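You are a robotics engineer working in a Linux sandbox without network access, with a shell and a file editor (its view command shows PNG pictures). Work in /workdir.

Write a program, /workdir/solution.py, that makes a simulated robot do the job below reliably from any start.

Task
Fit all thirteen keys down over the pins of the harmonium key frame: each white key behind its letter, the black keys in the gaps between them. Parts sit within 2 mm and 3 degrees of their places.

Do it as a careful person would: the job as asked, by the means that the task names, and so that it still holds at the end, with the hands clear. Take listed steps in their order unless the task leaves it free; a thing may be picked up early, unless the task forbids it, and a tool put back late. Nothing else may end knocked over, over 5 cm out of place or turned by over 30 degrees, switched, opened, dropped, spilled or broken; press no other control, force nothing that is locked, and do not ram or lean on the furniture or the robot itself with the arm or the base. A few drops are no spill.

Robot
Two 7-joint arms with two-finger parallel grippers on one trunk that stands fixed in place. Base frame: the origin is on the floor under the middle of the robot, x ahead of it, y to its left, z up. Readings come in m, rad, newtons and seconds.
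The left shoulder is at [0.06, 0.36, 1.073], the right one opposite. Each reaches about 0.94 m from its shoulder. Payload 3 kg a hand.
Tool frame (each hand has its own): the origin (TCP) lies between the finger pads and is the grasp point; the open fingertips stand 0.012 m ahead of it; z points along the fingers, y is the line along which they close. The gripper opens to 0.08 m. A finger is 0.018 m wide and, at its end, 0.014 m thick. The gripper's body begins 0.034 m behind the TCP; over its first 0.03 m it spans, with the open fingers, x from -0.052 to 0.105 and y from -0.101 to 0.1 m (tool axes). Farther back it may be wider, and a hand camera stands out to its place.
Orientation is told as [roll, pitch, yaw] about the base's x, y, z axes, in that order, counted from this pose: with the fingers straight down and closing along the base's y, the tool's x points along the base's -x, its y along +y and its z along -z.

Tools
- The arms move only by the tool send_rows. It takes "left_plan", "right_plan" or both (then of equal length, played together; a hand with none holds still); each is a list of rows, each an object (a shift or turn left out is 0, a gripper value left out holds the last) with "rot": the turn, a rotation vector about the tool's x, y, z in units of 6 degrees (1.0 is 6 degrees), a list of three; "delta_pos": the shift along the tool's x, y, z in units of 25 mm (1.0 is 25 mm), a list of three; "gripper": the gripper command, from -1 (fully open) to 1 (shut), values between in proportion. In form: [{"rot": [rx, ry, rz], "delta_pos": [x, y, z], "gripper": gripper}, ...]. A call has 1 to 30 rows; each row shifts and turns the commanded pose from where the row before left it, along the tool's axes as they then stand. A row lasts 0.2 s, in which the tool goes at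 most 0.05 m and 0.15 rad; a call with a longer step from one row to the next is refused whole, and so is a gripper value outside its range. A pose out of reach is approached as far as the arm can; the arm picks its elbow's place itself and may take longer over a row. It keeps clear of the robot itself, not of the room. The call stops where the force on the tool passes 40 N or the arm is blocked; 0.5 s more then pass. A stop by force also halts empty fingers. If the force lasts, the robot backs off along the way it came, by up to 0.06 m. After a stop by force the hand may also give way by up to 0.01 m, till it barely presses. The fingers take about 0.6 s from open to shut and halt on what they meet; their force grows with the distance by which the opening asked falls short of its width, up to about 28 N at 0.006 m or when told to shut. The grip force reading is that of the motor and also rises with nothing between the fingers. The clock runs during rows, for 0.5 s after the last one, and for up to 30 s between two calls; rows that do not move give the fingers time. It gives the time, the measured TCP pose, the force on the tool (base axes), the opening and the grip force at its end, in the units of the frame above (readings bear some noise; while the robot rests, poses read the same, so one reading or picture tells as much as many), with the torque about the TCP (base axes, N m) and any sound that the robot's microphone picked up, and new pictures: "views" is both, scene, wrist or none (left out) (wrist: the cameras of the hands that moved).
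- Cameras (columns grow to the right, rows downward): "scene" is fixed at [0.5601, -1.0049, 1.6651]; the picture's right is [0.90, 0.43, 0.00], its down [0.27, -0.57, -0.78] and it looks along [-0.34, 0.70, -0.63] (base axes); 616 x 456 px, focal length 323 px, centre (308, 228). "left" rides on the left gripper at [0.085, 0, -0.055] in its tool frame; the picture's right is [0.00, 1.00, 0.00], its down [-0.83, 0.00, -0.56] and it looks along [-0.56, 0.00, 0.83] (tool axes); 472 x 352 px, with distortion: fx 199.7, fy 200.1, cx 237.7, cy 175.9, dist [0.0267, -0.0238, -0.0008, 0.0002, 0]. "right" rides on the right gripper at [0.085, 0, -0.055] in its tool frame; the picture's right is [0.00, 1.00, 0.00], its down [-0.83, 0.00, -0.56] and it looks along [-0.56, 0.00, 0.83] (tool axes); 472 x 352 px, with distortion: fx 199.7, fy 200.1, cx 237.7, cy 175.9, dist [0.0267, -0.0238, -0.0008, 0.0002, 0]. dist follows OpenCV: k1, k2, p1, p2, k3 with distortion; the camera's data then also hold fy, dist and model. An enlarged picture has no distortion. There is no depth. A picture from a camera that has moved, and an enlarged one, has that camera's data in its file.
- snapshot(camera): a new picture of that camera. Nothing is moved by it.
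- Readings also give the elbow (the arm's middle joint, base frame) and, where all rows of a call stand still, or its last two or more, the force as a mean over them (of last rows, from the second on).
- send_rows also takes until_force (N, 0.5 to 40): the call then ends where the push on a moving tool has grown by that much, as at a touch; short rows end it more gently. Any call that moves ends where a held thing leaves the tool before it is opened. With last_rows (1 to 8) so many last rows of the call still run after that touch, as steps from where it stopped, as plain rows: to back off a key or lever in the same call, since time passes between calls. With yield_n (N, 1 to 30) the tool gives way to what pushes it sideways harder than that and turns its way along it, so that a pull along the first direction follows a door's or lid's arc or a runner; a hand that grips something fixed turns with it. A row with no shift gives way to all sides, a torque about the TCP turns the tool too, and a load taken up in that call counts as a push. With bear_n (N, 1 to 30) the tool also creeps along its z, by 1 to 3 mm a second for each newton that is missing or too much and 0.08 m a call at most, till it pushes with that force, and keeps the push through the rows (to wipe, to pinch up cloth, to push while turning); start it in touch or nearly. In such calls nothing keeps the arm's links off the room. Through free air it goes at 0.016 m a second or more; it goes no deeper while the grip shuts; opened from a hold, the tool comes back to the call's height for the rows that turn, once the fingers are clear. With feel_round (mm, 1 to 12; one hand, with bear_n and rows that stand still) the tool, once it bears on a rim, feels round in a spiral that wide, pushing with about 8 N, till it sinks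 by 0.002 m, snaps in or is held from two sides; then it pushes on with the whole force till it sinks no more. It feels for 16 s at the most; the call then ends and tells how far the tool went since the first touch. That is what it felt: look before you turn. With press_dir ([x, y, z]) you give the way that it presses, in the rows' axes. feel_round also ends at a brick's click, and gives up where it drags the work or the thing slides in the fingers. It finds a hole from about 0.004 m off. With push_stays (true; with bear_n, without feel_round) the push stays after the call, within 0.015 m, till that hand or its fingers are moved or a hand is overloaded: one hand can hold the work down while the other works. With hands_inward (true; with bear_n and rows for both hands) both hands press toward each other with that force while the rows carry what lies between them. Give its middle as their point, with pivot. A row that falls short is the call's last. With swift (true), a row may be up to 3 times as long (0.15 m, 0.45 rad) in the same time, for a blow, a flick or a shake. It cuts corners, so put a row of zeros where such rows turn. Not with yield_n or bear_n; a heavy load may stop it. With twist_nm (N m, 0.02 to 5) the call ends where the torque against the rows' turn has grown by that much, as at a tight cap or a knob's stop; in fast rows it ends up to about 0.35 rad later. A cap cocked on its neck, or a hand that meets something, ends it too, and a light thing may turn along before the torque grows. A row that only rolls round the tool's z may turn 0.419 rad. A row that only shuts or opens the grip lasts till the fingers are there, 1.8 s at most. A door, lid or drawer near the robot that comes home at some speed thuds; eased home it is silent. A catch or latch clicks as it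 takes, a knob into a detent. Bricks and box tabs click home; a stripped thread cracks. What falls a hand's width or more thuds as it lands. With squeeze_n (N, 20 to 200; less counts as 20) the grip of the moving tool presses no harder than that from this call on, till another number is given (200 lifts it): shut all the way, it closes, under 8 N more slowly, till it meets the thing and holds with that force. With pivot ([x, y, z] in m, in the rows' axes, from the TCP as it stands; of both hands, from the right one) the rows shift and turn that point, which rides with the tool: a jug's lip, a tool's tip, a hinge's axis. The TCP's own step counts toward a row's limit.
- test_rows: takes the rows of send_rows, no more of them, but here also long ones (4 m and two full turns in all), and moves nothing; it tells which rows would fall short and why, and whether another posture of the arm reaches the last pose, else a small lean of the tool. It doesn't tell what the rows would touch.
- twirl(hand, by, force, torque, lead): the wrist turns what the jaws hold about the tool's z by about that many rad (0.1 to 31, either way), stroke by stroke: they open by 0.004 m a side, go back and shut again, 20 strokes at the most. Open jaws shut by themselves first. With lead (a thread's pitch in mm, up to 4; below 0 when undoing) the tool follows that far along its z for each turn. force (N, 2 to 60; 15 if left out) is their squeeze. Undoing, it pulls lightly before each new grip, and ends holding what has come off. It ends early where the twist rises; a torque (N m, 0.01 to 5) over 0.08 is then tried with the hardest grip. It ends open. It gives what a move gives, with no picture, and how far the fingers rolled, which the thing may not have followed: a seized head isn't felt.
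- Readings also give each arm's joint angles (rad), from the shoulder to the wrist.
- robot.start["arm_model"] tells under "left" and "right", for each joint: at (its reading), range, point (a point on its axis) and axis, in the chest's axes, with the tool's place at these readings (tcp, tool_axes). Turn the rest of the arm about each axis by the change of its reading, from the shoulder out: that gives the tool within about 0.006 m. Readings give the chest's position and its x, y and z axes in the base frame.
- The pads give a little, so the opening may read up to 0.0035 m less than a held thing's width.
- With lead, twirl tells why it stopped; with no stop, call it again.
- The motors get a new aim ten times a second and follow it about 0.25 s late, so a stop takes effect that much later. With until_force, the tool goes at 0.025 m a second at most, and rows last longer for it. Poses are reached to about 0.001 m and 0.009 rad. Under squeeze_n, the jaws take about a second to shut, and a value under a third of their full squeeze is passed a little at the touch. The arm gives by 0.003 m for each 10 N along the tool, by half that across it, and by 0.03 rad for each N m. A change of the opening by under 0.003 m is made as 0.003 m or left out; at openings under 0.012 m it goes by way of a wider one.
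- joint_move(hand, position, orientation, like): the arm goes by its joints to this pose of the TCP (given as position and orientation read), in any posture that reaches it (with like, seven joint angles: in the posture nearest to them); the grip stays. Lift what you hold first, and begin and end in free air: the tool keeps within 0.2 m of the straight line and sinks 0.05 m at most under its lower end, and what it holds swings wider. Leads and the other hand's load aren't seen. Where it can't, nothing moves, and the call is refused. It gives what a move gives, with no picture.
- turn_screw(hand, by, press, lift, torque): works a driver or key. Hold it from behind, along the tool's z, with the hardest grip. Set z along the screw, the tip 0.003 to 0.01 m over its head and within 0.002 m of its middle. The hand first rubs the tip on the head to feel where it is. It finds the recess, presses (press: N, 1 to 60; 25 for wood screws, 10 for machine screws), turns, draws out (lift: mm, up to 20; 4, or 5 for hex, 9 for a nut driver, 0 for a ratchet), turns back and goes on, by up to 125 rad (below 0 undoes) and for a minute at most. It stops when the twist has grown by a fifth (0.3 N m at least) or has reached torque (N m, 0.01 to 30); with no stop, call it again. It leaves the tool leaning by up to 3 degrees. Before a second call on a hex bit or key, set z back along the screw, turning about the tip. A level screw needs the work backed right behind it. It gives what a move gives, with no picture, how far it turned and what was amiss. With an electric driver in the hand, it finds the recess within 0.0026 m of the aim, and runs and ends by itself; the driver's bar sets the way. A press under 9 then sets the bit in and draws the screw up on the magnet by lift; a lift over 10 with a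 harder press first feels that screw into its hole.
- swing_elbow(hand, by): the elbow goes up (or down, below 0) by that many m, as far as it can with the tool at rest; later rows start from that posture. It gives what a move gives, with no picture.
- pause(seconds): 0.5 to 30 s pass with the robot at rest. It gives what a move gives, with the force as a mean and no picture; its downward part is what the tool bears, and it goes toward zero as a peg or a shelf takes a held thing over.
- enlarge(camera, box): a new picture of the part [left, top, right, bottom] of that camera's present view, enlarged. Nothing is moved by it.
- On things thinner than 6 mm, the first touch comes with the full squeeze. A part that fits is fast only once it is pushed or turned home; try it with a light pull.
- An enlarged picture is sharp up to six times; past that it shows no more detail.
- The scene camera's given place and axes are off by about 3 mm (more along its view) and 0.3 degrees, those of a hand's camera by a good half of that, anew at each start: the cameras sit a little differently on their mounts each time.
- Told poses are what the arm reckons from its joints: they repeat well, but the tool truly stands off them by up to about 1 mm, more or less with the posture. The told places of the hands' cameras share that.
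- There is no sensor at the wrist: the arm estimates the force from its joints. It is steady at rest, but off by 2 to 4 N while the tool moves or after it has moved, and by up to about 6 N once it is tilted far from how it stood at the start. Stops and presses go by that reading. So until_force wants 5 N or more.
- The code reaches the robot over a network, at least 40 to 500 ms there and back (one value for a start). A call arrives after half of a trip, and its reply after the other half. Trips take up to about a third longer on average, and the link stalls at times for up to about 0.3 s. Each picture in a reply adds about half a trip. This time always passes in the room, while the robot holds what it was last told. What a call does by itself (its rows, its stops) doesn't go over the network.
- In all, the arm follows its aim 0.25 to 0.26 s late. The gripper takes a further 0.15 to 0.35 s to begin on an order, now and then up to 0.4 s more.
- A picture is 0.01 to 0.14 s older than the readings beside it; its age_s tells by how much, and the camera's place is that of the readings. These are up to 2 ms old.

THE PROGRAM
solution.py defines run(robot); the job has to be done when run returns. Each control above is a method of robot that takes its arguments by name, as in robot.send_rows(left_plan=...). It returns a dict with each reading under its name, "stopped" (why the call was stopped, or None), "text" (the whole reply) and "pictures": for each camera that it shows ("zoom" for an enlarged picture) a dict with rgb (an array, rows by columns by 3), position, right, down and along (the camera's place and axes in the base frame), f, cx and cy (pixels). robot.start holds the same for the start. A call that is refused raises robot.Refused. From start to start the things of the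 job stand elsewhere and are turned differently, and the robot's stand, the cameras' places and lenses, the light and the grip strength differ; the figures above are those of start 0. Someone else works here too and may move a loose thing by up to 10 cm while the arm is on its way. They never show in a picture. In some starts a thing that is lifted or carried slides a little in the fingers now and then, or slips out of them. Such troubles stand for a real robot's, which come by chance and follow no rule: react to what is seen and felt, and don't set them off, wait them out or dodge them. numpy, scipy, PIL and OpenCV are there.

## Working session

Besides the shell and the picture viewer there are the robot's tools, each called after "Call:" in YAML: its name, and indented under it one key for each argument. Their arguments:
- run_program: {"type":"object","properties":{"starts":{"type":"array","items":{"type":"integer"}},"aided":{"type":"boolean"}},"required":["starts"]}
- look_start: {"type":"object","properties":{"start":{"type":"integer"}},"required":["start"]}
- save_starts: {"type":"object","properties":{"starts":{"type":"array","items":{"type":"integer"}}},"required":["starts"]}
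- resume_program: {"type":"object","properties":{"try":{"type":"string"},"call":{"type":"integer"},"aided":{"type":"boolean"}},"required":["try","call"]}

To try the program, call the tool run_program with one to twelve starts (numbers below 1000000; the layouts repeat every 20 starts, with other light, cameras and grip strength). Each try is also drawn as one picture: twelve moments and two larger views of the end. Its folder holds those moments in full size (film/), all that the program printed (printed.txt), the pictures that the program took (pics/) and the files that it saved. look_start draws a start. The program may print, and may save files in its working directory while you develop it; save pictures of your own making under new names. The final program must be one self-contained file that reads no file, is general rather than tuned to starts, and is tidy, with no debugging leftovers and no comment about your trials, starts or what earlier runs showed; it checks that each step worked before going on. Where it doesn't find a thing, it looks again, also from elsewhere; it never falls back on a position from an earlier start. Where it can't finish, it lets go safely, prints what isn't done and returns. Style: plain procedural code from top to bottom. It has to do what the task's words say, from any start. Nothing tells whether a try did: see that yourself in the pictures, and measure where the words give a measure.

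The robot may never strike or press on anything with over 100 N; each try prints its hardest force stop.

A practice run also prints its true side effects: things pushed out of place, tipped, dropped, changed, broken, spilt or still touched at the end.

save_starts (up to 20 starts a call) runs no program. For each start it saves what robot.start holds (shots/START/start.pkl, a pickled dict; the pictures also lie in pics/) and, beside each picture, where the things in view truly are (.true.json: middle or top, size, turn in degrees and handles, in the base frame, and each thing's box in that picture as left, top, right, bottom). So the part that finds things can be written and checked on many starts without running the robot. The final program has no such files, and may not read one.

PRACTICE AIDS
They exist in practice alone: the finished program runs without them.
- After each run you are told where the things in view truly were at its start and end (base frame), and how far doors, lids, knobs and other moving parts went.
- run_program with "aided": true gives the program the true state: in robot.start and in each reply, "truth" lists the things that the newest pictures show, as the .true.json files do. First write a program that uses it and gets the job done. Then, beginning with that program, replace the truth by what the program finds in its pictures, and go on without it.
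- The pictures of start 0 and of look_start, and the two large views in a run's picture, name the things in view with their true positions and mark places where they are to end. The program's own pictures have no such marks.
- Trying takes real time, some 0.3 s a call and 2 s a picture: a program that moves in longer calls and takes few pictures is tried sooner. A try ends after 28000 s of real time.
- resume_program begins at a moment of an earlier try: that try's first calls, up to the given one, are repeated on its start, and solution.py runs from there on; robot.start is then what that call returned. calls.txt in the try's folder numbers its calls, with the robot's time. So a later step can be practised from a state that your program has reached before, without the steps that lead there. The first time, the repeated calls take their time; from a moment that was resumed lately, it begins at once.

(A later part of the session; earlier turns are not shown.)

Call:
run_program:
  starts: [0,21,108,44,109,93]
  aided: true

```text
start 0: the program ran to its end; ended at 1166 s after 470 calls; force stops 0; side effects: none; picture: runs/021_start0/film.png
truly, at the start (base frame, m): harmonium key frame middle [0.598, -0.044, 0.826], turned -92.0 degrees; white low c key middle [0.626, -0.298, 0.81], turned -90.0 degrees; black key middle [0.713, 0.146, 0.816], turned -92.0 degrees; white d key middle [0.591, -0.456, 0.81], turned -90.0 degrees; black key middle [0.649, -0.251, 0.816], turned -91.0 degrees; white e key middle [0.637, 0.308, 0.81], turned -89.0 degrees; white f key middle [0.697, 0.408, 0.81], turned -77.0 degrees; black key middle [0.645, 0.343, 0.816], turned -90.0 degrees; white g key middle [0.612, 0.106, 0.81], turned -90.0 degrees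; black key middle [0.587, -0.394, 0.816], turned -102.0 degrees; white a key middle [0.602, -0.204, 0.81], turned -94.0 degrees; black key middle [0.639, 0.245, 0.816], turned -75.0 degrees; white b key middle [0.627, -0.341, 0.81], turned -90.0 degrees; white high c key middle [0.666, 0.185, 0.81], turned -92.0 degrees; lighter trigger middle [0.775, -0.352, 0.83], slid to -0.0 (shut 0.0, open 0.003); long gas lighter middle [0.775, -0.384, 0.812], turned -90.0 degrees
truly, at the end (base frame, m): harmonium key frame middle [0.598, -0.044, 0.826], turned -92.0 degrees; white low c key middle [0.608, 0.038, 0.837], turned -92.0 degrees; black key middle [0.633, -0.001, 0.843], turned -92.0 degrees; white d key middle [0.608, 0.015, 0.837], turned -92.0 degrees; black key middle [0.63, -0.096, 0.843], turned -92.0 degrees; white e key middle [0.608, -0.009, 0.837], turned -92.0 degrees; white f key middle [0.607, -0.032, 0.837], turned -92.0 degrees; black key middle [0.631, -0.042, 0.843], turned -92.0 degrees; white g key middle [0.606, -0.056, 0.837], turned -92.0 degrees; black key middle [0.631, -0.068, 0.843], turned -92.0 degrees; white a key middle [0.606, -0.08, 0.837], turned -91.0 degrees; black key middle [0.634, 0.028, 0.843], turned -91.0 degrees; white b key middle [0.605, -0.103, 0.837], turned -91.0 degrees; white high c key middle [0.604, -0.127, 0.837], turned -92.0 degrees; lighter trigger middle [0.775, -0.352, 0.83], slid to -0.0 (shut 0.0, open 0.003); long gas lighter middle [0.775, -0.384, 0.812], turned -90.0 degrees
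truly, parts that move: lighter trigger slides from 0 (shut) to 3 (open) mm: -0 at the start, -0 to -0 on the way, -0 at the end; music box lid turns from 0 (shut) to 100 (open) degrees: -0 at the start, -0 to -0 on the way, -0 at the end; typewriter stop key slides from 0 (shut) to 12 (open) mm: -0 at the start, -0 to -0 on the way, -0 at the end; typewriter comma key slides from 0 (shut) to 12 (open) mm: -0 at the start, -0 to -0 on the way, -0 at the end; typewriter space bar slides from 0 (shut) to 10 (open) mm: -0 at the start, -0 to -0 on the way, -0 at the end; typewriter M key slides from 0 (shut) to 12 (open) mm: -0 at the start, -0 to -0 on the way, -0 at the end; music box crank turns from 0 (shut) to 360 (open) degrees: -0 at the start, -0 to -0 on the way, -0 at the end; typewriter N key slides from 0 (shut) to 12 (open) mm: -0 at the start, -0 to -0 on the way, -0 at the end

start 21: the program ran to its end; ended at 2790 s after 807 calls; force stops 0; side effects: none; picture: runs/021_start21/film.png
truly, at the start (base frame, m): harmonium key frame middle [0.603, 0.006, 0.826], turned -86.0 degrees; white low c key middle [0.614, -0.243, 0.81], turned -94.0 degrees; black key middle [0.651, 0.199, 0.816], turned -90.0 degrees; white d key middle [0.597, -0.424, 0.81], turned -93.0 degrees; black key middle [0.649, -0.201, 0.816], turned -91.0 degrees; white e key middle [0.675, 0.352, 0.81], turned -94.0 degrees; white f key middle [0.703, 0.443, 0.81], turned -92.0 degrees; black key middle [0.62, 0.403, 0.816], turned -91.0 degrees; white g key middle [0.681, 0.153, 0.81], turned -92.0 degrees; black key middle [0.645, -0.37, 0.816], turned -89.0 degrees; white a key middle [0.628, -0.155, 0.81], turned -92.0 degrees; black key middle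 [0.644, 0.302, 0.816], turned -89.0 degrees; white b key middle [0.646, -0.301, 0.81], turned -95.0 degrees; white high c key middle [0.614, 0.243, 0.81], turned -91.0 degrees; lighter trigger middle [0.775, -0.302, 0.83], slid to -0.0 (shut 0.0, open 0.003); long gas lighter middle [0.775, -0.334, 0.812], turned -90.0 degrees
truly, at the end (base frame, m): harmonium key frame middle [0.6, 0.006, 0.826], turned -85.0 degrees; white low c key middle [0.601, 0.249, 0.81], turned -89.0 degrees; black key middle [0.651, 0.199, 0.816], turned -90.0 degrees; white d key middle [0.603, 0.065, 0.837], turned -85.0 degrees; black key middle [0.638, -0.041, 0.843], turned -85.0 degrees; white e key middle [0.609, -0.002, 0.837], turned -82.0 degrees; white f key middle [0.598, 0.011, 0.857], turned -87.0 degrees; black key middle [0.62, 0.403, 0.816], turned -91.0 degrees; white g key middle [0.582, 0.027, 0.842], turned 90.0 degrees; black key middle [0.645, -0.37, 0.816], turned -89.0 degrees; white a key middle [0.611, -0.028, 0.837], turned -85.0 degrees; black key middle [0.644, 0.302, 0.816], turned -89.0 degrees; white b key middle [0.613, -0.051, 0.837], turned -85.0 degrees; white high c key middle [0.615, -0.075, 0.837], turned -85.0 degrees; lighter trigger middle [0.775, -0.302, 0.83], slid to -0.0 (shut 0.0, open 0.003)
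truly, parts that move: lighter trigger slides from 0 (shut) to 3 (open) mm: -0 at the start, -0 to -0 on the way, -0 at the end; music box lid turns from 0 (shut) to 100 (open) degrees: -0 at the start, -0 to -0 on the way, -0 at the end; typewriter stop key slides from 0 (shut) to 12 (open) mm: -0 at the start, -0 to -0 on the way, -0 at the end; typewriter comma key slides from 0 (shut) to 12 (open) mm: -0 at the start, -0 to -0 on the way, -0 at the end; typewriter space bar slides from 0 (shut) to 10 (open) mm: -0 at the start, -0 to -0 on the way, -0 at the end; typewriter M key slides from 0 (shut) to 12 (open) mm: -0 at the start, -0 to -0 on the way, -0 at the end; music box crank turns from 0 (shut) to 360 (open) degrees: -0 at the start, -0 to -0 on the way, -0 at the end; typewriter B key slides from 0 (shut) to 12 (open) mm: -0 at the start, -0 to -0 on the way, -0 at the end

start 108: the program ran to its end; ended at 2216 s after 740 calls; force stops 0; side effects: none; picture: runs/021_start108/film.png
truly, at the start (base frame, m): harmonium key frame middle [0.639, -0.059, 0.826], turned 93.0 degrees; white low c key middle [0.581, -0.312, 0.81], turned -89.0 degrees; black key middle [0.623, 0.139, 0.816], turned -90.0 degrees; white d key middle [0.638, -0.443, 0.81], turned -93.0 degrees; black key middle [0.605, -0.264, 0.816], turned -88.0 degrees; white e key middle [0.597, 0.295, 0.81], turned -86.0 degrees; white f key middle [0.697, 0.422, 0.81], turned -103.0 degrees; black key middle [0.657, 0.343, 0.816], turned -95.0 degrees; white g key middle [0.612, 0.102, 0.81], turned -89.0 degrees; black key middle [0.673, -0.4, 0.816], turned -88.0 degrees; white a key middle [0.63, -0.206, 0.81], turned -92.0 degrees; black key middle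 [0.648, 0.235, 0.816], turned -93.0 degrees; white b key middle [0.633, -0.363, 0.81], turned -91.0 degrees; white high c key middle [0.663, 0.196, 0.81], turned -89.0 degrees; music box lid middle [0.867, -0.005, 0.882], turned to -0.0 degrees (shut 0.0, open 100.0); walnut music box middle [0.87, -0.005, 0.837], turned -90.0 degrees
truly, at the end (base frame, m): harmonium key frame middle [0.64, -0.059, 0.826], turned 93.0 degrees; white low c key middle [0.637, -0.142, 0.837], turned 94.0 degrees; black key middle [0.639, 0.156, 0.816], turned -90.0 degrees; white d key middle [0.636, -0.118, 0.837], turned 94.0 degrees; black key middle [0.605, -0.264, 0.816], turned -88.0 degrees; white e key middle [0.634, -0.095, 0.837], turned 93.0 degrees; white f key middle [0.633, -0.071, 0.837], turned 93.0 degrees; black key middle [0.657, 0.343, 0.816], turned -95.0 degrees; white g key middle [0.631, -0.048, 0.837], turned 93.0 degrees; black key middle [0.673, -0.4, 0.816], turned -88.0 degrees; white a key middle [0.631, -0.024, 0.837], turned 93.0 degrees; black key middle [0.648, 0.231, 0.816], turned -89.0 degrees; white b key middle [0.629, -0.001, 0.837], turned 93.0 degrees; white high c key middle [0.639, 0.107, 0.81], turned -90.0 degrees; walnut music box middle [0.87, -0.005, 0.837], turned -90.0 degrees; music box lid middle [0.867, -0.005, 0.882], turned to -0.0 degrees (shut 0.0, open 100.0)
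truly, parts that move: music box lid turns from 0 (shut) to 100 (open) degrees: -0 at the start, -0 to -0 on the way, -0 at the end; lighter trigger slides from 0 (shut) to 3 (open) mm: -0 at the start, -0 to -0 on the way, -0 at the end; typewriter stop key slides from 0 (shut) to 12 (open) mm: -0 at the start, -0 to -0 on the way, -0 at the end; typewriter space bar slides from 0 (shut) to 10 (open) mm: -0 at the start, -0 to -0 on the way, -0 at the end; typewriter M key slides from 0 (shut) to 12 (open) mm: -0 at the start, -0 to -0 on the way, -0 at the end; music box crank turns from 0 (shut) to 360 (open) degrees: -0 at the start, -0 to -0 on the way, -0 at the end; typewriter comma key slides from 0 (shut) to 12 (open) mm: -0 at the start, -0 to -0 on the way, -0 at the end; typewriter C key slides from 0 (shut) to 12 (open) mm: -0 at the start, -0 to -0 on the way, -0 at the end
^^^^^^^^^^^^^^^^^^^^^^^^^^^^
  File "solution.py", line 608, in move
    hand.reply = hand.robot.send_rows(**{hand.name + "_plan": plan}, **options,
                 ~~~~~~~~~~~~~~~~~~~~^^^^^^^^^^^^^^^^^^^^^^^^^^^^^^^^^^^^^^^^^^
                                      views="wrist" if look and not rows else "none")
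                                      ^^^^^^^^^^^^^^^^^^^^^^^^^^^^^^^^^^^^^^^^^^^^^^^
  File "solution.py", line 1411, in f
    if len(_TRACE) > _LIMIT: raise RuntimeError('too many calls')
                             ^^^^^^^^^^^^^^^^^^^^^^^^^^^^^^^^^^^^
RuntimeError: too many calls

start 44: the program ran to its end; ended at 1214 s after 485 calls; force stops 1, the hardest at 47 N; side effects: none; picture: runs/021_start44/film.png
truly, at the start (base frame, m): harmonium key frame middle [0.655, 0.007, 0.826], turned -88.0 degrees; white low c key middle [0.697, -0.248, 0.81], turned -85.0 degrees; black key middle [0.78, 0.199, 0.816], turned -84.0 degrees; white d key middle [0.654, -0.398, 0.81], turned -98.0 degrees; black key middle [0.669, -0.203, 0.816], turned -87.0 degrees; white e key middle [0.675, 0.345, 0.81], turned -81.0 degrees; white f key middle [0.78, 0.469, 0.81], turned -117.0 degrees; black key middle [0.695, 0.393, 0.816], turned -90.0 degrees; white g key middle [0.707, 0.153, 0.81], turned -90.0 degrees; black key middle [0.698, -0.351, 0.816], turned -90.0 degrees; white a key middle [0.692, -0.148, 0.81], turned -93.0 degrees; black key middle [0.675, 0.282, 0.816], turned -92.0 degrees; white b key middle [0.657, -0.31, 0.81], turned -85.0 degrees; white high c key middle [0.695, 0.244, 0.81], turned -91.0 degrees; music box lid middle [0.917, 0.045, 0.882], turned to -0.0 degrees (shut 0.0, open 100.0); walnut music box middle [0.92, 0.045, 0.837], turned -90.0 degrees
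truly, at the end (base frame, m): harmonium key frame middle [0.656, 0.011, 0.826], turned -87.0 degrees; white low c key middle [0.66, 0.093, 0.837], turned -87.0 degrees; black key middle [0.688, 0.016, 0.843], turned -88.0 degrees; white d key middle [0.661, 0.07, 0.837], turned -87.0 degrees; black key middle [0.691, -0.039, 0.843], turned -88.0 degrees; white e key middle [0.662, 0.046, 0.837], turned -87.0 degrees; white f key middle [0.663, 0.023, 0.837], turned -87.0 degrees; black key middle [0.686, 0.057, 0.843], turned -88.0 degrees; white g key middle [0.664, -0.001, 0.837], turned -88.0 degrees; black key middle [0.69, -0.011, 0.843], turned -87.0 degrees; white a key middle [0.665, -0.024, 0.837], turned -87.0 degrees; black key middle [0.685, 0.085, 0.843], turned -87.0 degrees; white b key middle [0.666, -0.048, 0.837], turned -87.0 degrees; white high c key middle [0.667, -0.071, 0.837], turned -87.0 degrees
truly, parts that move: music box lid turns from 0 (shut) to 100 (open) degrees: -0 at the start, -0 to -0 on the way, -0 at the end; lighter trigger slides from 0 (shut) to 3 (open) mm: -0 at the start, -0 to -0 on the way, -0 at the end; typewriter stop key slides from 0 (shut) to 12 (open) mm: -0 at the start, -0 to -0 on the way, -0 at the end; typewriter comma key slides from 0 (shut) to 12 (open) mm: -0 at the start, -0 to -0 on the way, -0 at the end; typewriter space bar slides from 0 (shut) to 10 (open) mm: -0 at the start, -0 to -0 on the way, -0 at the end; typewriter M key slides from 0 (shut) to 12 (open) mm: -0 at the start, -0 to -0 on the way, -0 at the end; music box crank turns from 0 (shut) to 360 (open) degrees: -0 at the start, -0 to -0 on the way, -0 at the end; typewriter C key slides from 0 (shut) to 12 (open) mm: -0 at the start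, -0 to -0 on the way, -0 at the end

start 109: the program ran to its end; ended at 2536 s after 792 calls; force stops 0; side effects: none; picture: runs/021_start109/film.png
truly, at the start (base frame, m): harmonium key frame middle [0.622, -0.103, 0.826], turned -97.0 degrees; white low c key middle [0.612, -0.347, 0.81], turned -96.0 degrees; black key middle [0.617, 0.11, 0.816], turned -97.0 degrees; white d key middle [0.613, -0.492, 0.81], turned -94.0 degrees; black key middle [0.649, -0.301, 0.816], turned -91.0 degrees; white e key middle [0.615, 0.244, 0.81], turned -83.0 degrees; white f key middle [0.675, 0.374, 0.81], turned -78.0 degrees; black key middle [0.675, 0.314, 0.816], turned -97.0 degrees; white g key middle [0.638, 0.052, 0.81], turned -86.0 degrees; black key middle [0.648, -0.451, 0.816], turned -90.0 degrees; white a key middle [0.593, -0.265, 0.81], turned -91.0 degrees; black key middle [0.646, 0.197, 0.816], turned -90.0 degrees; white b key middle [0.585, -0.411, 0.81], turned -86.0 degrees; white high c key middle [0.716, 0.165, 0.81], turned -90.0 degrees; lighter trigger middle [0.775, -0.402, 0.83], slid to -0.0 (shut 0.0, open 0.003); long gas lighter middle [0.775, -0.434, 0.812], turned -90.0 degrees
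truly, at the end (base frame, m): harmonium key frame middle [0.623, -0.103, 0.826], turned -97.0 degrees; white low c key middle [0.642, -0.022, 0.837], turned -97.0 degrees; black key middle [0.617, 0.11, 0.816], turned -97.0 degrees; white d key middle [0.638, -0.045, 0.837], turned -97.0 degrees; black key middle [0.649, -0.301, 0.816], turned -91.0 degrees; white e key middle [0.632, -0.078, 0.852], turned -90.0 degrees; white f key middle [0.623, -0.352, 0.81], turned 90.0 degrees; black key middle [0.675, 0.314, 0.816], turned -97.0 degrees; white g key middle [0.619, -0.112, 0.856], turned -94.0 degrees; black key middle [0.648, -0.451, 0.816], turned -90.0 degrees; white a key middle [0.626, -0.139, 0.837], turned -97.0 degrees; black key middle [0.646, 0.197, 0.816], turned -90.0 degrees; white b key middle [0.623, -0.162, 0.837], turned -97.0 degrees; white high c key middle [0.621, -0.185, 0.837], turned -97.0 degrees; long gas lighter middle [0.775, -0.434, 0.812], turned -90.0 degrees; lighter trigger middle [0.775, -0.402, 0.83], slid to -0.0 (shut 0.0, open 0.003)
truly, parts that move: lighter trigger slides from 0 (shut) to 3 (open) mm: -0 at the start, -0 to -0 on the way, -0 at the end; music box lid turns from 0 (shut) to 100 (open) degrees: -0 at the start, -0 to -0 on the way, -0 at the end; typewriter stop key slides from 0 (shut) to 12 (open) mm: -0 at the start, -0 to -0 on the way, -0 at the end; typewriter comma key slides from 0 (shut) to 12 (open) mm: -0 at the start, -0 to -0 on the way, -0 at the end; typewriter space bar slides from 0 (shut) to 10 (open) mm: -0 at the start, -0 to -0 on the way, -0 at the end; typewriter M key slides from 0 (shut) to 12 (open) mm: -0 at the start, -0 to -0 on the way, -0 at the end; music box crank turns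 from 0 (shut) to 360 (open) degrees: -0 at the start, -0 to -0 on the way, -0 at the end; typewriter X key slides from 0 (shut) to 12 (open) mm: -0 at the start, -0 to -0 on the way, -0 at the end
^^^^^^^^^^^^^^^^^^^^^^^^^^^^
  File "solution.py", line 608, in move
    hand.reply = hand.robot.send_rows(**{hand.name + "_plan": plan}, **options,
                 ~~~~~~~~~~~~~~~~~~~~^^^^^^^^^^^^^^^^^^^^^^^^^^^^^^^^^^^^^^^^^^
                                      views="wrist" if look and not rows else "none")
                                      ^^^^^^^^^^^^^^^^^^^^^^^^^^^^^^^^^^^^^^^^^^^^^^^
  File "solution.py", line 1411, in f
    if len(_TRACE) > _LIMIT: raise RuntimeError('too many calls')
                             ^^^^^^^^^^^^^^^^^^^^^^^^^^^^^^^^^^^^
RuntimeError: too many calls

start 93: the program ran to its end; ended at 492 s after 180 calls; force stops 0; side effects: none; picture: runs/021_start93/film.png
truly, at the start (base frame, m): harmonium key frame middle [0.639, -0.049, 0.826], turned -85.0 degrees; white low c key middle [0.638, -0.305, 0.81], turned -89.0 degrees; black key middle [0.656, 0.155, 0.816], turned -92.0 degrees; white d key middle [0.602, -0.461, 0.81], turned -95.0 degrees; black key middle [0.637, -0.264, 0.816], turned -87.0 degrees; white e key middle [0.648, 0.294, 0.81], turned -89.0 degrees; white f key middle [0.604, 0.424, 0.81], turned -95.0 degrees; black key middle [0.742, 0.358, 0.816], turned -90.0 degrees; white g key middle [0.585, 0.105, 0.81], turned -88.0 degrees; black key middle [0.587, -0.406, 0.816], turned -89.0 degrees; white a key middle [0.622, -0.21, 0.81], turned -93.0 degrees; black key middle [0.632, 0.24, 0.816], turned -89.0 degrees; white b key middle [0.595, -0.347, 0.81], turned -90.0 degrees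; white high c key middle [0.66, 0.202, 0.81], turned -88.0 degrees; music box lid middle [0.867, -0.005, 0.882], turned to -0.0 degrees (shut 0.0, open 100.0)
truly, at the end (base frame, m): harmonium key frame middle [0.64, -0.051, 0.826], turned -85.0 degrees; white low c key middle [0.638, -0.305, 0.81], turned -89.0 degrees; black key middle [0.656, 0.155, 0.816], turned -92.0 degrees; white d key middle [0.626, 0.011, 0.843], turned -89.0 degrees; black key middle [0.637, -0.264, 0.816], turned -87.0 degrees; white e key middle [0.644, -0.016, 0.837], turned -85.0 degrees; white f key middle [0.622, 0.094, 0.81], turned -90.0 degrees; black key middle [0.742, 0.358, 0.816], turned -90.0 degrees; white g key middle [0.636, -0.053, 0.853], turned -101.0 degrees; black key middle [0.587, -0.406, 0.816], turned -89.0 degrees; white a key middle [0.651, -0.085, 0.837], turned -85.0 degrees; black key middle [0.632, 0.24, 0.816], turned -89.0 degrees; white b key middle [0.653, -0.109, 0.837], turned -85.0 degrees; white high c key middle [0.656, -0.132, 0.837], turned -85.0 degrees; lighter trigger middle [0.775, -0.352, 0.83], slid to -0.0 (shut 0.0, open 0.003); long gas lighter middle [0.775, -0.384, 0.812], turned -90.0 degrees
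truly, parts that move: music box lid turns from 0 (shut) to 100 (open) degrees: -0 at the start, -0 to -0 on the way, -0 at the end; lighter trigger slides from 0 (shut) to 3 (open) mm: -0 at the start, -0 to -0 on the way, -0 at the end; typewriter stop key slides from 0 (shut) to 12 (open) mm: -0 at the start, -0 to -0 on the way, -0 at the end; typewriter comma key slides from 0 (shut) to 12 (open) mm: -0 at the start, -0 to -0 on the way, -0 at the end; typewriter space bar slides from 0 (shut) to 10 (open) mm: -0 at the start, -0 to -0 on the way, -0 at the end; typewriter M key slides from 0 (shut) to 12 (open) mm: -0 at the start, -0 to -0 on the way, -0 at the end; music box crank turns from 0 (shut) to 360 (open) degrees: -0 at the start, -0 to -0 on the way, -0 at the end; typewriter C key slides from 0 (shut) to 12 (open) mm: -0 at the start, -0 to -0 on the way, -0 at the end
```

```bash
cd /workdir && cp -r src src_021 && N=400 python3 summ.py 021 > v/s21.txt; sed -n '/021_start93/,$p' v/s21.txt | cut -c1-130; tail -12 runs/021_start93/log.txt | cut -c1-130; sed -n '/021_start108/,/021_start109/p' v/s21.txt | cut -c1-130 | head -64
```

```text
== 021_start93 7 steps Not fitted: low C, D, F, G, C#, D#, F#, G#, A#
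  STEP G G right None q 0 t 129.6
FORCED DROP
  SLIPPED OUT [ 0.625 -0.059 0.93 ]
    fallen G 0.75
  spotted G [ 0.636 -0.048 0.852] 4 roll -52 pitch 4 fails 0
  STEP high C high C left None q 0 t 62.5
    frame left [-0.1 0.2 -0.3 -0.2 -0. 0.4] 0.79 0.03
  STEP D D right None q 0 t 208.7
FORCED DROP
  SLIPPED OUT [0.614 0.001 0.93 ]
    frame right [ 0.1 0.2 0.8 0.1 -0.2 -0.1] 0.82 0.01
    check G [-0.1 0.2 -3.6 -5.4 1.2 -5.9] 0.45
    fallen G 0.96
  spotted G [ 0.637 -0.053 0.852] 6 roll -73 pitch 5 fails 0
    fallen D 0.93
  spotted D [0.626 0.011 0.843] -1 roll -48 pitch -2 fails 0
  STEP F F left None q 0 t 338.2
FORCED FRAME
      short left row 15 (left hand): the held thing left the tool; the comma [ -4.4 69.6 -1.5 -10.1 -3.9 34.7] [0.5, -0.8, 0.6]
  SLIPPED OUT [0.61 0.059 0.899]
    frame right [ 7. -0.5 -0.1 0.1 -0.1 -27.4] 0.74 0.25
    frame right [ 6.9 -0.8 0.3 -0.1 -0.1 -27.4] 0.78 0.25
    frame left [ 7.3 -0.2 -0.7 1.6 -0.2 -26.5] 0.74 0.26
    frame right [ 6.7 -1.3 1.1 -1.3 -0.1 -27.6] 0.91 0.28
    frame left [ 7.2 0. -0.6 1.8 -0.2 -26.6] 0.62 0.19
    frame right [ 6.9 -0.6 -0.1 0.6 0. -27.5] 0.64 0.3
    frame right [ 6.9 -0.8 0.2 0. 0. -27.3] 0.69 0.25
    frame left [ 7.1 -0.4 -1.1 1. -0. -26.6] 0.62 0.32
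    frame right [ 6.9 -1. 0.6 -0.4 0. -27.1] 0.81 0.36
    frame left [ 7.6 0. -0.9 0.7 -0. -26.2] 0.49 0.11
    frame right [ 6.8 -0.7 -0.1 0.6 -0.2 -27.7] 0.77 0.25
    frame right [ 6.6 -0.8 0.3 -0.2 -0.3 -27.8] 0.8 0.24
    frame left [ 7. 0. -0.7 1.7 -0.3 -26.5] 0.77 0.26
    frame right [ 6.5 -1.2 0.9 -0.5 -0.2 -28. ] 0.79 0.24
    frame left [ 7.1 0.5 -0.6 2.8 -0.3 -25.9] 0.79 0.27 ...13 more
    frame left [  7.2   0.   -0.6   1.8  -0.2 -26.6] 0.62 0.19
    frame right [  6.9  -0.6  -0.1   0.6   0.  -27.5] 0.64 0.3
    frame right [  6.9  -0.8   0.2   0.    0.  -27.3] 0.69 0.25
    frame left [  7.1  -0.4  -1.1   1.   -0.  -26.6] 0.62 0.32
    frame right [  6.9  -1.    0.6  -0.4   0.  -27.1] 0.81 0.36
    frame left [  7.6   0.   -0.9   0.7  -0.  -26.2] 0.49 0.11
    frame right [  6.8  -0.7  -0.1   0.6  -0.2 -27.7] 0.77 0.25
    frame right [  6.6  -0.8   0.3  -0.2  -0.3 -27.8] 0.8 0.24
    frame left [  7.    0.   -0.7   1.7  -0.3 -26.5] 0.77 0.26
    frame right [  6.5  -1.2   0.9  -0.5  -0.2 -28. ] 0.79 0.24
    frame left [  7.1   0.5  -0.6   2.8  -0.3 -25.9] 0.79 0.27
Not fitted: low C, D, F, G, C#, D#, F#, G#, A#
== 021_start108 23 steps 
  STEP low C low C right None q 0 t 45.1
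    seated low C [-0.7 -0.6 -1.5 -0.7 -0.4 -2.6] 0.99
  STEP D D right None q 0 t 105.4
    seated D [-0.6 -0.5 -1.4 -0.6 -0.3 -2.2] 0.99
  STEP E E left None q 0 t 65.6
      short left row 6 (left hand): the held thing left the tool; the comman [ 0.7 -0.3 0. -1.4 -0.5 0.6] [-0.7, 1.1, -2.0]
  SLIPPED OUT [0.584 0.289 0.899]
    check black [ 1.1 2.5 -1.2 -4.2 -0.8 -17.1] 0.53
  spotted black [0.648 0.231 0.816] 1 roll 0 pitch 0 fails 0
    fallen E 0.85
  spotted E [0.597 0.242 0.81 ] 5 roll -178 pitch 0 fails 0
  STEP high C high C left None q 0 t 204.8
FORCED DROP
  SLIPPED OUT [0.61 0.025 0.93 ]
    fallen high C 0.99
  spotted high C [0.629 0.023 0.848] 173 roll -35 pitch 3 fails 0
  STEP B B right None q 0 t 370.4
    plan x 82 gap -0.1 margin 8
      short right row 4 (right hand): F changed by as muc [-0.4 1.2 -9.5 0. -2.1 2.5] [0.5, -1.6, 1.8]
      short right row 4 (right hand): F changed by as muc [ 0.8 0.3 -10.4 -3. -6.1 2.4] [1.2, -1.9, 1.3]
    held [-0.4 -0. -1.5 0. 15.1 0. ] [0.77, 0.75] 0.0112
  CAUGHT
FORCED DROP
  SLIPPED OUT [0.659 0.012 0.933]
      short right None [-2. -1. -3.5 -2. 5. -5. ] [1.2, -0.9, -0.3]
    check high C [-0.6 -1.2 -0.4 6.3 -5.1 8.2] 0.56
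    fallen B 0.84
  spotted B [ 0.646 -0.006 0.849] 178 roll -79 pitch -11 fails 0
    fallen high C 0.82
  spotted high C [0.629 0.023 0.849] 174 roll -37 pitch 3 fails 0
  STEP black None left [0.64  0.156] q 0 t 463.6
  STEP F F left None q 0 t 517.7
FORCED FRAME
    frame left [ 9.9 4.5 2.2 -0.3 -0. 9. ] 0.1 0.17
    frame right [ 9. -7.6 -2.9 0.1 0. -21.7] 0.14 0.3
    frame left [ 1.9 1.8 0.2 1.7 -0. -0.1] 0.8 0.02
  STEP E E left None q 2 t 597.4
    plan x 62 gap 1.8 margin 9
    confirm E [ 0.2 0.1 2.3 0.1 7.6 -9.2] 0.8 161.7
    held [ 0.4 0. 0.1 0. -2.7 0. ] [0.64, 0.64] 0.0124
    held sharp [-0.7 -0. 4.1 0.1 3.9 -0.5] [0.56, 0.98] 0.0121
    frame left [ 0.2 0.1 0.2 1.7 -0. 0.6] 0.79 0.02
    frame left [-0.1 -0.2 0. 1.9 -0. -0.6] 0.84 0.01
  STEP high C None left [0.638 0.281] q 0 t 729.0
    confirm high C [ 1.7 -0.9 -0.8 1.1 -4.2 8.5] 0.7 35.5
    fallen high C 0.97
  spotted high C [0.629 0.023 0.849] 174 roll -37 pitch 3 fails 1
  STEP B None left [0.64  0.281] q 3 t 776.6
    held [ 0. -0.1 -0.7 0. -17.7 -0. ] [0.92, 0.92] 0.0195
    held [-0.4 0. 0.4 -0. 54.7 0. ] [0.86, 0.93] 0.0192
  STEP B B left None q 3 t 843.1
    held [-0.2 0.1 -0.4 -0. -2.3 0. ] [0.6, 0.6] 0.0115
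    held sharp [-0.6 -0.1 2.9 0.1 -2. 0.4] [0.88, 0.96] 0.0112
      short left row 5 (left hand): F changed by as much [ 0.9 0.6 -6.7 -6.9 -1.4 4.3] [0.8, -0.6, -1.2]
      short left row 5 (left hand): F changed by as much [ 0. 2.6 -5. -0. 7.6 9.3] [0.9, -0.7, 1.7]
  CAUGHT
FORCED DROP
  SLIPPED OUT [ 0.658 -0.003 0.931]
    check high C [ 2.7 0.3 1. -1.3 14.7 -13.5] 0.23
    fallen B 0.92
  spotted B [ 0.644 -0.005 0.85 ] -177 roll 28 pitch -5 fails 0
    fallen high C 0.88
  spotted high C [0.627 0.028 0.847] 177 roll -18 pitch 2 fails 1
```

```bash
cd /workdir && ls && wc -l src/*.py && cat build.sh && cat src/a_geometry.py src/b_vision.py
```

```text
__pycache__
ba0.py
base.py
build.sh
cal.py
cal2.py
collect.py
dev.py
dropfits.pkl
drops.pkl
drops.py
ed.py
fall.py
fallcases.pkl
fitlib.py
kin.py
mont.py
pics
proto.py
proto_log.py
runs
shots
showdbg.py
solution.py
src
src_011
src_014
src_018
src_019
src_020
src_021
start0
stats.py
summ.py
t1.py
t10.py
t11.py
t12.py
t13.py
t14.py
t15.py
t16.py
t17.py
t18.py
t19.py
t2.py
t20.py
t21.py
t22.py
t23.py
t3.py
t4.py
t5.py
t6.py
t7.py
t8.py
t9.py
tap.py
tr.py
v
vis.py
x1.py
x2.py
x3.py
x4.py
x5.py
x6.py
x7.py
  256 src/a_geometry.py
  139 src/b_vision.py
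  162 src/c_detect.py
  139 src/d_robot.py
  191 src/e_map.py
  367 src/f_handle.py
  137 src/g_main.py
 1391 total
#!/bin/bash
cd /workdir
if [ "$1" = final ]; then cat src/*.py | grep -v '# DEV$' > solution.py; else cat src/*.py tap.py $1 > solution.py; fi
python3 -m py_compile solution.py && wc -l solution.py
"""Fit the thirteen keys of a harmonium over the pins of its key frame.

The hand cameras find the frame and the keys by matching the edges of their known
shapes.  Each key is gripped by its top, measured in the fingers, lined up with the
frame in the same view, lowered onto its pins and checked.  White keys go in first.

Poses are 4 x 4 matrices in the base frame.  The frame and the keys have x from the
front of the white keys to the back, y toward low C and z up from their underside.
"""
import itertools
from collections import Counter
from functools import partial
from types import SimpleNamespace

import cv2
import numpy as np
from numpy.linalg import inv, norm
from scipy.spatial.transform import Rotation

MM = 0.001

# ---------------------------------------------------------------- the parts, in mm

# Sides of each white key's tail; its head is 22.5 wide and 48 long.
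TAILS = {"low C": (-1.75, 11.25), "D": (-7.25, 7.25), "E": (-11.25, 1.75), "F": (-0.75, 11.25),
         "G": (-4.5, 8.25), "A": (-8.25, 4.5), "B": (-11.25, 0.75), "high C": (-11.25, 11.25)}
WHITES = list(TAILS)
# Hue of each letter's dot, in degrees.
HUES = {"low C": 0, "D": 28, "E": 52, "F": 110, "G": 180, "A": 225, "B": 315, "high C": 0}
SLOT_Y = {name: 82.25 - 23.5 * i for i, name in enumerate(WHITES)}
SLOT_Y.update({"C#": 73.25, "D#": 44.25, "F#": 3.75, "G#": -23.5, "A#": -50.75})
CAP = np.array([(x, side * y, z) for side in (-1, 1) for x, y, z in
                [(50, 6.1, 0), (135, 6.1, 0), (50, 6.1, 19), (135, 6.1, 19), (54, 5.5, 31.5), (135, 5.5, 31.5)]])
FELT_Z = 27.0
DOTS_X, DOTS_Z, DOT_RADIUS = -11.0, 30.75, 8.5
FRAME_BOXES = MM * np.array([[[-20, -109, 0], [194, 109, 27]], [[-20, -109, 0], [-1, 109, 31]],
                             [[0, 95, 0], [194, 109, 40]], [[0, -109, 0], [194, -95, 40]]])
PIN_ROWS = MM * np.array([[[x - 1.5, -90, 27], [x + 1.5, 90, top]] for x, top in ((26, 41), (68, 41), (176, 53))])
TIP = 12 * MM


# ---------------------------------------------------------------- poses

def pose_of(position=(0, 0, 0), rotvec=(0, 0, 0)):
    pose = np.eye(4)
    pose[:3, :3] = Rotation.from_rotvec(rotvec).as_matrix()
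    pose[:3, 3] = position
    return pose


def shift(x=0.0, y=0.0, z=0.0):
    return pose_of((x, y, z))


def turn(x=0.0, y=0.0, z=0.0):
    return pose_of(rotvec=(x, y, z))


def twist(pose):
    """A pose as six numbers: its position and its rotation vector."""
    return np.r_[pose[:3, 3], Rotation.from_matrix(pose[:3, :3]).as_rotvec()]


def apply(pose, points):
    return np.asarray(points) @ pose[:3, :3].T + pose[:3, 3]


def heading(pose):
    return np.arctan2(pose[1, 0], pose[0, 0])


def level_at(pose, point):
    """Upright axes at a point of a thing, with x along the thing's heading."""
    return pose_of(apply(pose, point), (0, 0, heading(pose)))


def raised(pose, height):
    return shift(z=height) @ pose


DOWNWARD = turn(y=np.pi)


# ---------------------------------------------------------------- shapes

def corners(boxes):
    return np.array([point for box in boxes for point in itertools.product(*box.T)])


def key_boxes(kind):
    """A key as boxes: first the head of a white key or the cap of a black one, then the tail."""
    if kind == "black":
        return MM * np.array([[[50, -5.5, 0], [135, 5.5, 31.5]], [[135, -6.1, 0], [190, 6.1, 19]]])
    right, left = TAILS[kind]
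    return MM * np.array([[[0, -11.25, 0], [48, 11.25, 20]], [[48, right, 0], [190, left, 20]]])


def kind_for(slot):
    return slot if slot in TAILS else "black"


def key_middle(kind):
    points = corners(key_boxes(kind))
    return (points.min(0) + points.max(0)) / 2


def middle_of(key):
    return apply(key.pose, key_middle(key.kind))


def spine(key):
    """Points along the inside of a key."""
    return apply(key.pose, [(x, *box.mean(0)[1:]) for box in key_boxes(key.kind) for x in np.arange(*box[:, 0], 0.005)])


def roll_of(pose):
    return np.arctan2(pose[2, 1], pose[2, 2])


def quarters_rolled(pose):
    """How a key lies: 0 is upright, 2 upside down, 1 and 3 on either side."""
    return int(np.round(roll_of(pose) / (np.pi / 2))) % 4


def lying(kind, quarters):
    """The pose of a key that rests on the bench, rolled by quarter turns, about its middle."""
    pose = turn(x=quarters * np.pi / 2)
    if kind != "black" and quarters % 2:
        overhang = 11.25 + TAILS[kind][0] if quarters == 1 else 11.25 - TAILS[kind][1]
        pose = turn(y=np.arctan2(overhang, 142)) @ pose
    x, y, _ = apply(pose, key_middle(kind))
    return shift(-x, -y, -apply(pose, corners(key_boxes(kind)))[:, 2].min()) @ pose


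def hand_boxes(opening):
    """The fingers and the gripper's body as boxes in the tool frame."""
    w = opening / 2 / MM
    finger = np.array([[[-10, w, -7], [10, w + 14, TIP / MM]], [[-11, w, -15], [11, w + 20, -7]],
                       [[-13, w, -34], [13, w + 26, -15]]])
    other = finger * [1, -1, 1]
    other[:, :, 1] = other[:, ::-1, 1]
    return MM * np.concatenate([finger, other, [[[-52, -101, -64], [16, 101, -34]]]])


def filling(pose, boxes):
    """Points that fill the boxes, a few mm apart."""
    grids = [np.meshgrid(*[np.linspace(low, high, int((high - low) / 0.004) + 2) for low, high in box.T])
             for box in boxes]
    return apply(pose, np.vstack([np.stack(grid, -1).reshape(-1, 3) for grid in grids]))


def distances(points, pose, boxes):
    """How far each point is from the nearest of some boxes; below zero inside one."""
    local = apply(inv(pose), points)[:, None]
    return np.maximum(boxes[:, 0] - local, local - boxes[:, 1]).max(2).min(1)


def hidden(points, eye, boxes):
    """Which points have one of the boxes between them and the eye."""
    ray = eye - points
    ray = np.where(np.abs(ray) < 1e-9, 1e-9, ray)
    t = (boxes[None] - points[:, None, None]) / ray[:, None, None]
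    enter, leave = t.min(2).max(2), t.max(2).min(2)
    return ((leave > np.maximum(enter, 0) + 0.004) & (enter < 1)).any(1)


# Edges are rows of point, direction and sign.  The sign is 1 where the picture is
# brighter to the left of the direction, -1 where it is darker and 0 where it may be either.

def line(start, end, sign=0, step=3.0):
    start, end = np.array(start, float), np.array(end, float)
    length = norm(end - start)
    count = max(2, int(length / step))
    margin = min(0.8 / length, 0.3)
    along = np.linspace(margin, 1 - margin, count)[:, None]
    return np.hstack([(start + along * (end - start)) * MM,
                      np.tile((end - start) / length, (count, 1)), np.full((count, 1), sign)])


def circle(middle, radius, sign, count):
    angle = np.arange(count) * 2 * np.pi / count
    outward = np.stack([np.cos(angle), np.sin(angle), 0 * angle], 1)
    return np.hstack([(middle + radius * outward) * MM, np.cross([0, 0, 1], outward), np.full((count, 1), sign)])


def outline(points, eye):
    """The edges that bound a convex solid as the eye sees it."""
    rays = points - eye / MM
    axis = rays.mean(0)
    across = np.linalg.svd(axis[None])[2][1:]
    flat = rays @ across.T / (rays @ axis)[:, None] * norm(axis)
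    hull = points[cv2.convexHull(flat.astype(np.float32), returnPoints=False).ravel()]
    return [line(a, b, 0, 3.0 if abs(a[0] - b[0]) > 10 else 1.2) for a, b in zip(hull, np.roll(hull, -1, 0))]


def head_edges(eye):
    """What all white keys have in common, seen from above."""
    return np.vstack([line((0, 11.25, 20), (0, -11.25, 20), 1, 1.5), line((0, -11.25, 20), (48, -11.25, 20), 1),
                      line((48, 11.25, 20), (0, 11.25, 20), 1), circle((22, 0, 20.1), DOT_RADIUS, -1, 28)])


def fallen_edges(kind, eye):
    """The edges of a key that may lie any way up: its outline, and the marks that tell its top from its underside."""
    boxes = key_boxes(kind)
    front, tail = corners(boxes[:1]) / MM, corners(boxes[1:]) / MM
    edges = outline(CAP if kind == "black" else front, eye) + outline(tail, eye)
    sight = (eye - key_middle(kind)) / norm(eye - key_middle(kind))
    if sight[2] > 0.2:
        edges.append(circle((176, tail[:, 1].mean(), 19), 2, -1, 12))
    if kind == "black":
        boxes[0, 0, 0] = 54 * MM
    elif sight[2] > 0.2:
        edges.append(circle((22, 0, 20.1), DOT_RADIUS, -1, 40))
    elif sight[2] < -0.2:
        edges.append(circle((26, 0, -0.1), 2.2, 1, 24))
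    edges = np.vstack(edges)
    if kind != "black":
        joint = MM * np.array([[[47.9, TAILS[kind][0] - 0.1, -1], [48.1, TAILS[kind][1] + 0.1, 21]]])
        edges = edges[distances(edges[:, :3], np.eye(4), joint) > 0]
    return edges[~hidden(edges[:, :3], eye, boxes + MM * np.array([[0, 0.3, 1.2], [0, -0.3, -1.2]]))]


def key_edges(kind, eye):
    """The edges of a key that show from the eye, which is given in the key's own frame."""
    sight = eye - key_middle(kind)
    if sight[2] < abs(sight[1]) * 0.6:
        return fallen_edges(kind, eye)
    if kind == "black":
        edges = np.vstack([*outline(CAP, eye), line((136, -6.1, 19), (190, -6.1, 19), 1),
                           line((190, 6.1, 19), (136, 6.1, 19), 1), line((190, -6.1, 19), (190, 6.1, 19), 1, 1.2),
                           circle((176, 0, 19), 2, -1, 12)])
        boxes = key_boxes(kind)
        boxes[0, 0, 0] = 54 * MM
        return edges[~hidden(edges[:, :3], eye, boxes)]
    right, left = TAILS[kind]
    shoulders = [line((48, a, 20), (48, b, 20), 1, 1.2) for a, b in ((-11.25, right), (left, 11.25)) if b - a > 2]
    return np.vstack([head_edges(eye), *shoulders, line((48, right, 20), (171, right, 20), 1),
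                      line((171, left, 20), (48, left, 20), 1), line((135, right, 20), (135, left, 20), 1, 1.0),
                      line((190, right, 18.8), (190, left, 18.8), 1, 1.5),
                      circle((176, (right + left) / 2, 18.8), 2, -1, 10)])


def dot_edges(eye):
    return np.vstack([circle((DOTS_X, SLOT_Y[name], DOTS_Z), DOT_RADIUS, 1, 24) for name in WHITES])


def pad_edges(eye):
    """The finger pads as the hand's camera sees them when they are fully open."""
    return np.vstack([edge for side in (-1, 1) for edge in (
        line((10.2, side * 48, -7.1), (10.2, side * 48, 6.3), -side, 0.8),
        line((10.2, side * 40, -7.1), (10.2, side * 48, -7.1), -side, 0.6),
        line((10.2, side * 41, 7.3), (10.2, side * 52, 7.3), 0, 1.5),
        line((9.2, side * 46.7, -7.1), (-6.8, side * 47.3, -7.1), 0, 1.5))])



# ---------------------------------------------------------------- matching shapes to pictures

def camera_pose(picture):
    u, _, v = np.linalg.svd(np.stack([picture["right"], picture["down"], picture["along"]], 1))
    pose = shift(*picture["position"])
    pose[:3, :3] = u @ v
    return pose


def make_view(picture, correction, screens):
    """A picture with its camera; screens are the (pose, boxes) that may hide things in it."""
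    return SimpleNamespace(pose=camera_pose(picture) @ correction, rgb=picture["rgb"].astype(np.float32),
                           focal=np.array([picture["f"], picture.get("fy", picture["f"])]),
                           centre=np.array([picture["cx"], picture["cy"]]), dist=picture.get("dist"),
                           screens=screens)


def project(view, points):
    local = apply(inv(view.pose), points)
    depth = np.maximum(local[..., 2], 1e-3)
    x, y = local[..., 0] / depth, local[..., 1] / depth
    if view.dist is not None:
        k1, k2, p1, p2, k3 = view.dist
        r2 = np.minimum(x * x + y * y, 2.6)
        gain = 1 + r2 * (k1 + r2 * (k2 + r2 * k3))
        x, y = (x * gain + 2 * p1 * x * y + p2 * (r2 + 2 * x * x),
                y * gain + p1 * (r2 + 2 * y * y) + 2 * p2 * x * y)
    return np.stack([x, y], -1) * view.focal + view.centre


def sample(image, pixels):
    flat = pixels.astype(np.float32).reshape(len(pixels), -1, 2)
    values = cv2.remap(image, flat[..., 0], flat[..., 1], cv2.INTER_LINEAR, borderMode=cv2.BORDER_REPLICATE)
    return values.reshape(pixels.shape[:-1] + image.shape[2:])


def in_sight(view, points, screens=()):
    pixels = project(view, points)
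    seen = ((pixels > 3) & (pixels < np.array(view.rgb.shape[1::-1]) - 4)).all(1)
    for pose, boxes in [*view.screens, *screens]:
        seen &= ~hidden(apply(inv(pose), points), apply(inv(pose), view.pose[:3, 3]), boxes)
    return seen


def expected_edges(view, edges_of, pose, screens):
    """A shape's edges in a view: own points, pixels, normals, signs and pixels per metre."""
    eye = view.pose[:3, 3]
    edges = edges_of(apply(inv(pose), eye))
    edges = edges[in_sight(view, apply(pose, edges[:, :3]), screens)]
    points = apply(pose, edges[:, :3])
    pixels = project(view, points)
    along = project(view, apply(pose, edges[:, :3] + 1e-4 * edges[:, 3:6])) - pixels
    along /= norm(along, axis=1)[:, None] + 1e-12
    normals = np.stack([-along[:, 1], along[:, 0]], 1)
    scale = view.focal[0] / ((points - eye) @ view.pose[:3, 2])
    return edges[:, :3], pixels, normals, edges[:, 6], scale


def nearest_edges(view, pixels, normals, signs, reach):
    """How far along each normal the picture has its edge, in pixels, and whether it has one."""
    steps = np.arange(-np.ceil(reach.max()) - 2.5, np.ceil(reach.max()) + 2.6, 0.5)
    aside = np.array([-1.0, 0, 1])[:, None] * (normals[:, ::-1] * [1, -1])[:, None, None]
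    profile = sample(view.rgb, pixels[:, None, None] + steps[:, None, None] * normals[:, None, None] + aside).mean(2)
    taps = np.arange(-4, 5) * 0.5
    kernel = taps * np.exp(-taps ** 2 / 1.28)
    slope = np.lib.stride_tricks.sliding_window_view(profile, 9, axis=1) @ (kernel / (kernel @ taps))
    strength = norm(slope, axis=2) * (slope.sum(2) * signs[:, None] <= 0)
    before, here, after, steps = strength[:, :-2], strength[:, 1:-1], strength[:, 2:], steps[5:-5]
    peaks = (here >= before) & (here > after) & (here > 4) & (np.abs(steps) <= reach[:, None])
    score = peaks * np.sqrt(here) * np.exp(-(steps / reach[:, None]) ** 2)
    best = np.arange(len(pixels)), score.argmax(1)
    bend = np.minimum(before[best] - 2 * here[best] + after[best], -1e-6)
    return steps[best[1]] + 0.25 * (before[best] - after[best]) / bend, peaks.any(1)


def fit(views, edges_of, pose, pivot, spread, screens=(), reaches=(2.5, 1.5, 1.0, 0.8)):
    """Move a shape about the pivot's axes till its edges lie on those of the pictures.

    spread tells how far each of the six ways may plausibly be off, reaches how far to
    look in each round, in mm.  Gives the pose and the share of the edges that match,
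    leaving aside those that glare washes out.
    """
    def moved(motion):
        return pivot @ pose_of(motion[:3], motion[3:]) @ inv(pivot) @ pose

    def misses(motion):
        at = moved(motion)
        return np.concatenate([((project(view, apply(at, points)) - pixels) * normals).sum(1) / unit
                               for view, points, pixels, normals, unit in matches])

    motion, stiffness = np.zeros(6), 1 / np.square(spread)
    for reach in reaches:
        matches, expected = [], 0
        for view in views:
            points, pixels, normals, signs, scale = expected_edges(view, edges_of, moved(motion), screens)
            if len(points):
                offsets, found = nearest_edges(view, pixels, normals, signs, np.clip(reach * MM * scale, 2, 20))
                matches.append((view, points[found], (pixels + normals * offsets[:, None])[found], normals[found],
                                np.maximum(1, 0.35 * MM * scale[found])))
                flanks = pixels[:, None] + np.array([[-0.014], [0], [0.014]]) * (normals * scale[:, None])[:, None]
                in_glare = ~found & (sample(view.rgb, flanks).min((1, 2)) > 195)
                expected += max(len(points) - in_glare.sum(), 0.7 * len(points))
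        if sum(len(match[1]) for match in matches) < 12:
            return pose, 0.0
        miss = misses(motion)
        slopes = np.stack([(misses(motion + nudge) - miss) / 1e-5 for nudge in np.eye(6) * 1e-5], 1)
        step = np.zeros(6)
        for tolerance in (3 * reach, 1.5 * reach, reach, 0.7):
            weight = 1 / (1 + ((miss + slopes @ step) / tolerance) ** 2) ** 2
            step = -np.linalg.solve(slopes.T @ (slopes * weight[:, None]) + np.diag(stiffness),
                                    slopes.T @ (weight * miss) + stiffness * motion)
        motion = motion + step
    return moved(motion), float((np.abs(misses(motion)) < 1).sum() / expected)


def best_of(views, edges_of, pose, candidates, step, screens=()):
    """Of many poses near a given one, the one with most contrast along its edges, and its score."""
    score = np.zeros(len(candidates))
    for view in views:
        points, _, normals, signs, scale = expected_edges(view, edges_of, pose, screens)
        if len(points) >= 12:
            probe = normals * (0.7 * step * scale + 0.8)[:, None]
            image = cv2.GaussianBlur(view.rgb, (0, 0), 0.4 + 0.3 * step * np.median(scale))
            pixels = project(view, points @ candidates[:, :3, :3].transpose(0, 2, 1) + candidates[:, None, :3, 3])
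            change = sample(image, pixels + probe) - sample(image, pixels - probe)
            contrast = norm(change, axis=2) * (change.sum(2) * signs <= 0)
            score += (contrast / (contrast + 30)).mean(1) / len(views)
    return candidates[score.argmax()] if score.any() else pose, score.max()


def search(views, edges_of, pose, pivot, spans, step=1.5 * MM, screens=()):
    """Try a shape on a grid of poses within six spans about the pivot's axes; gives the best and its score."""
    axes = [np.arange(-(span // size), span // size + 1) * size for span, size in zip(spans, [step] * 3 + [step / 0.08] * 3)]
    grid = np.array(list(itertools.product(*axes)))
    motions = np.tile(np.eye(4), (len(grid), 1, 1))
    motions[:, :3, :3], motions[:, :3, 3] = Rotation.from_rotvec(grid[:, 3:]).as_matrix(), grid[:, :3]
    return best_of(views, edges_of, pose, pivot @ motions @ inv(pivot) @ pose, step, screens)
```

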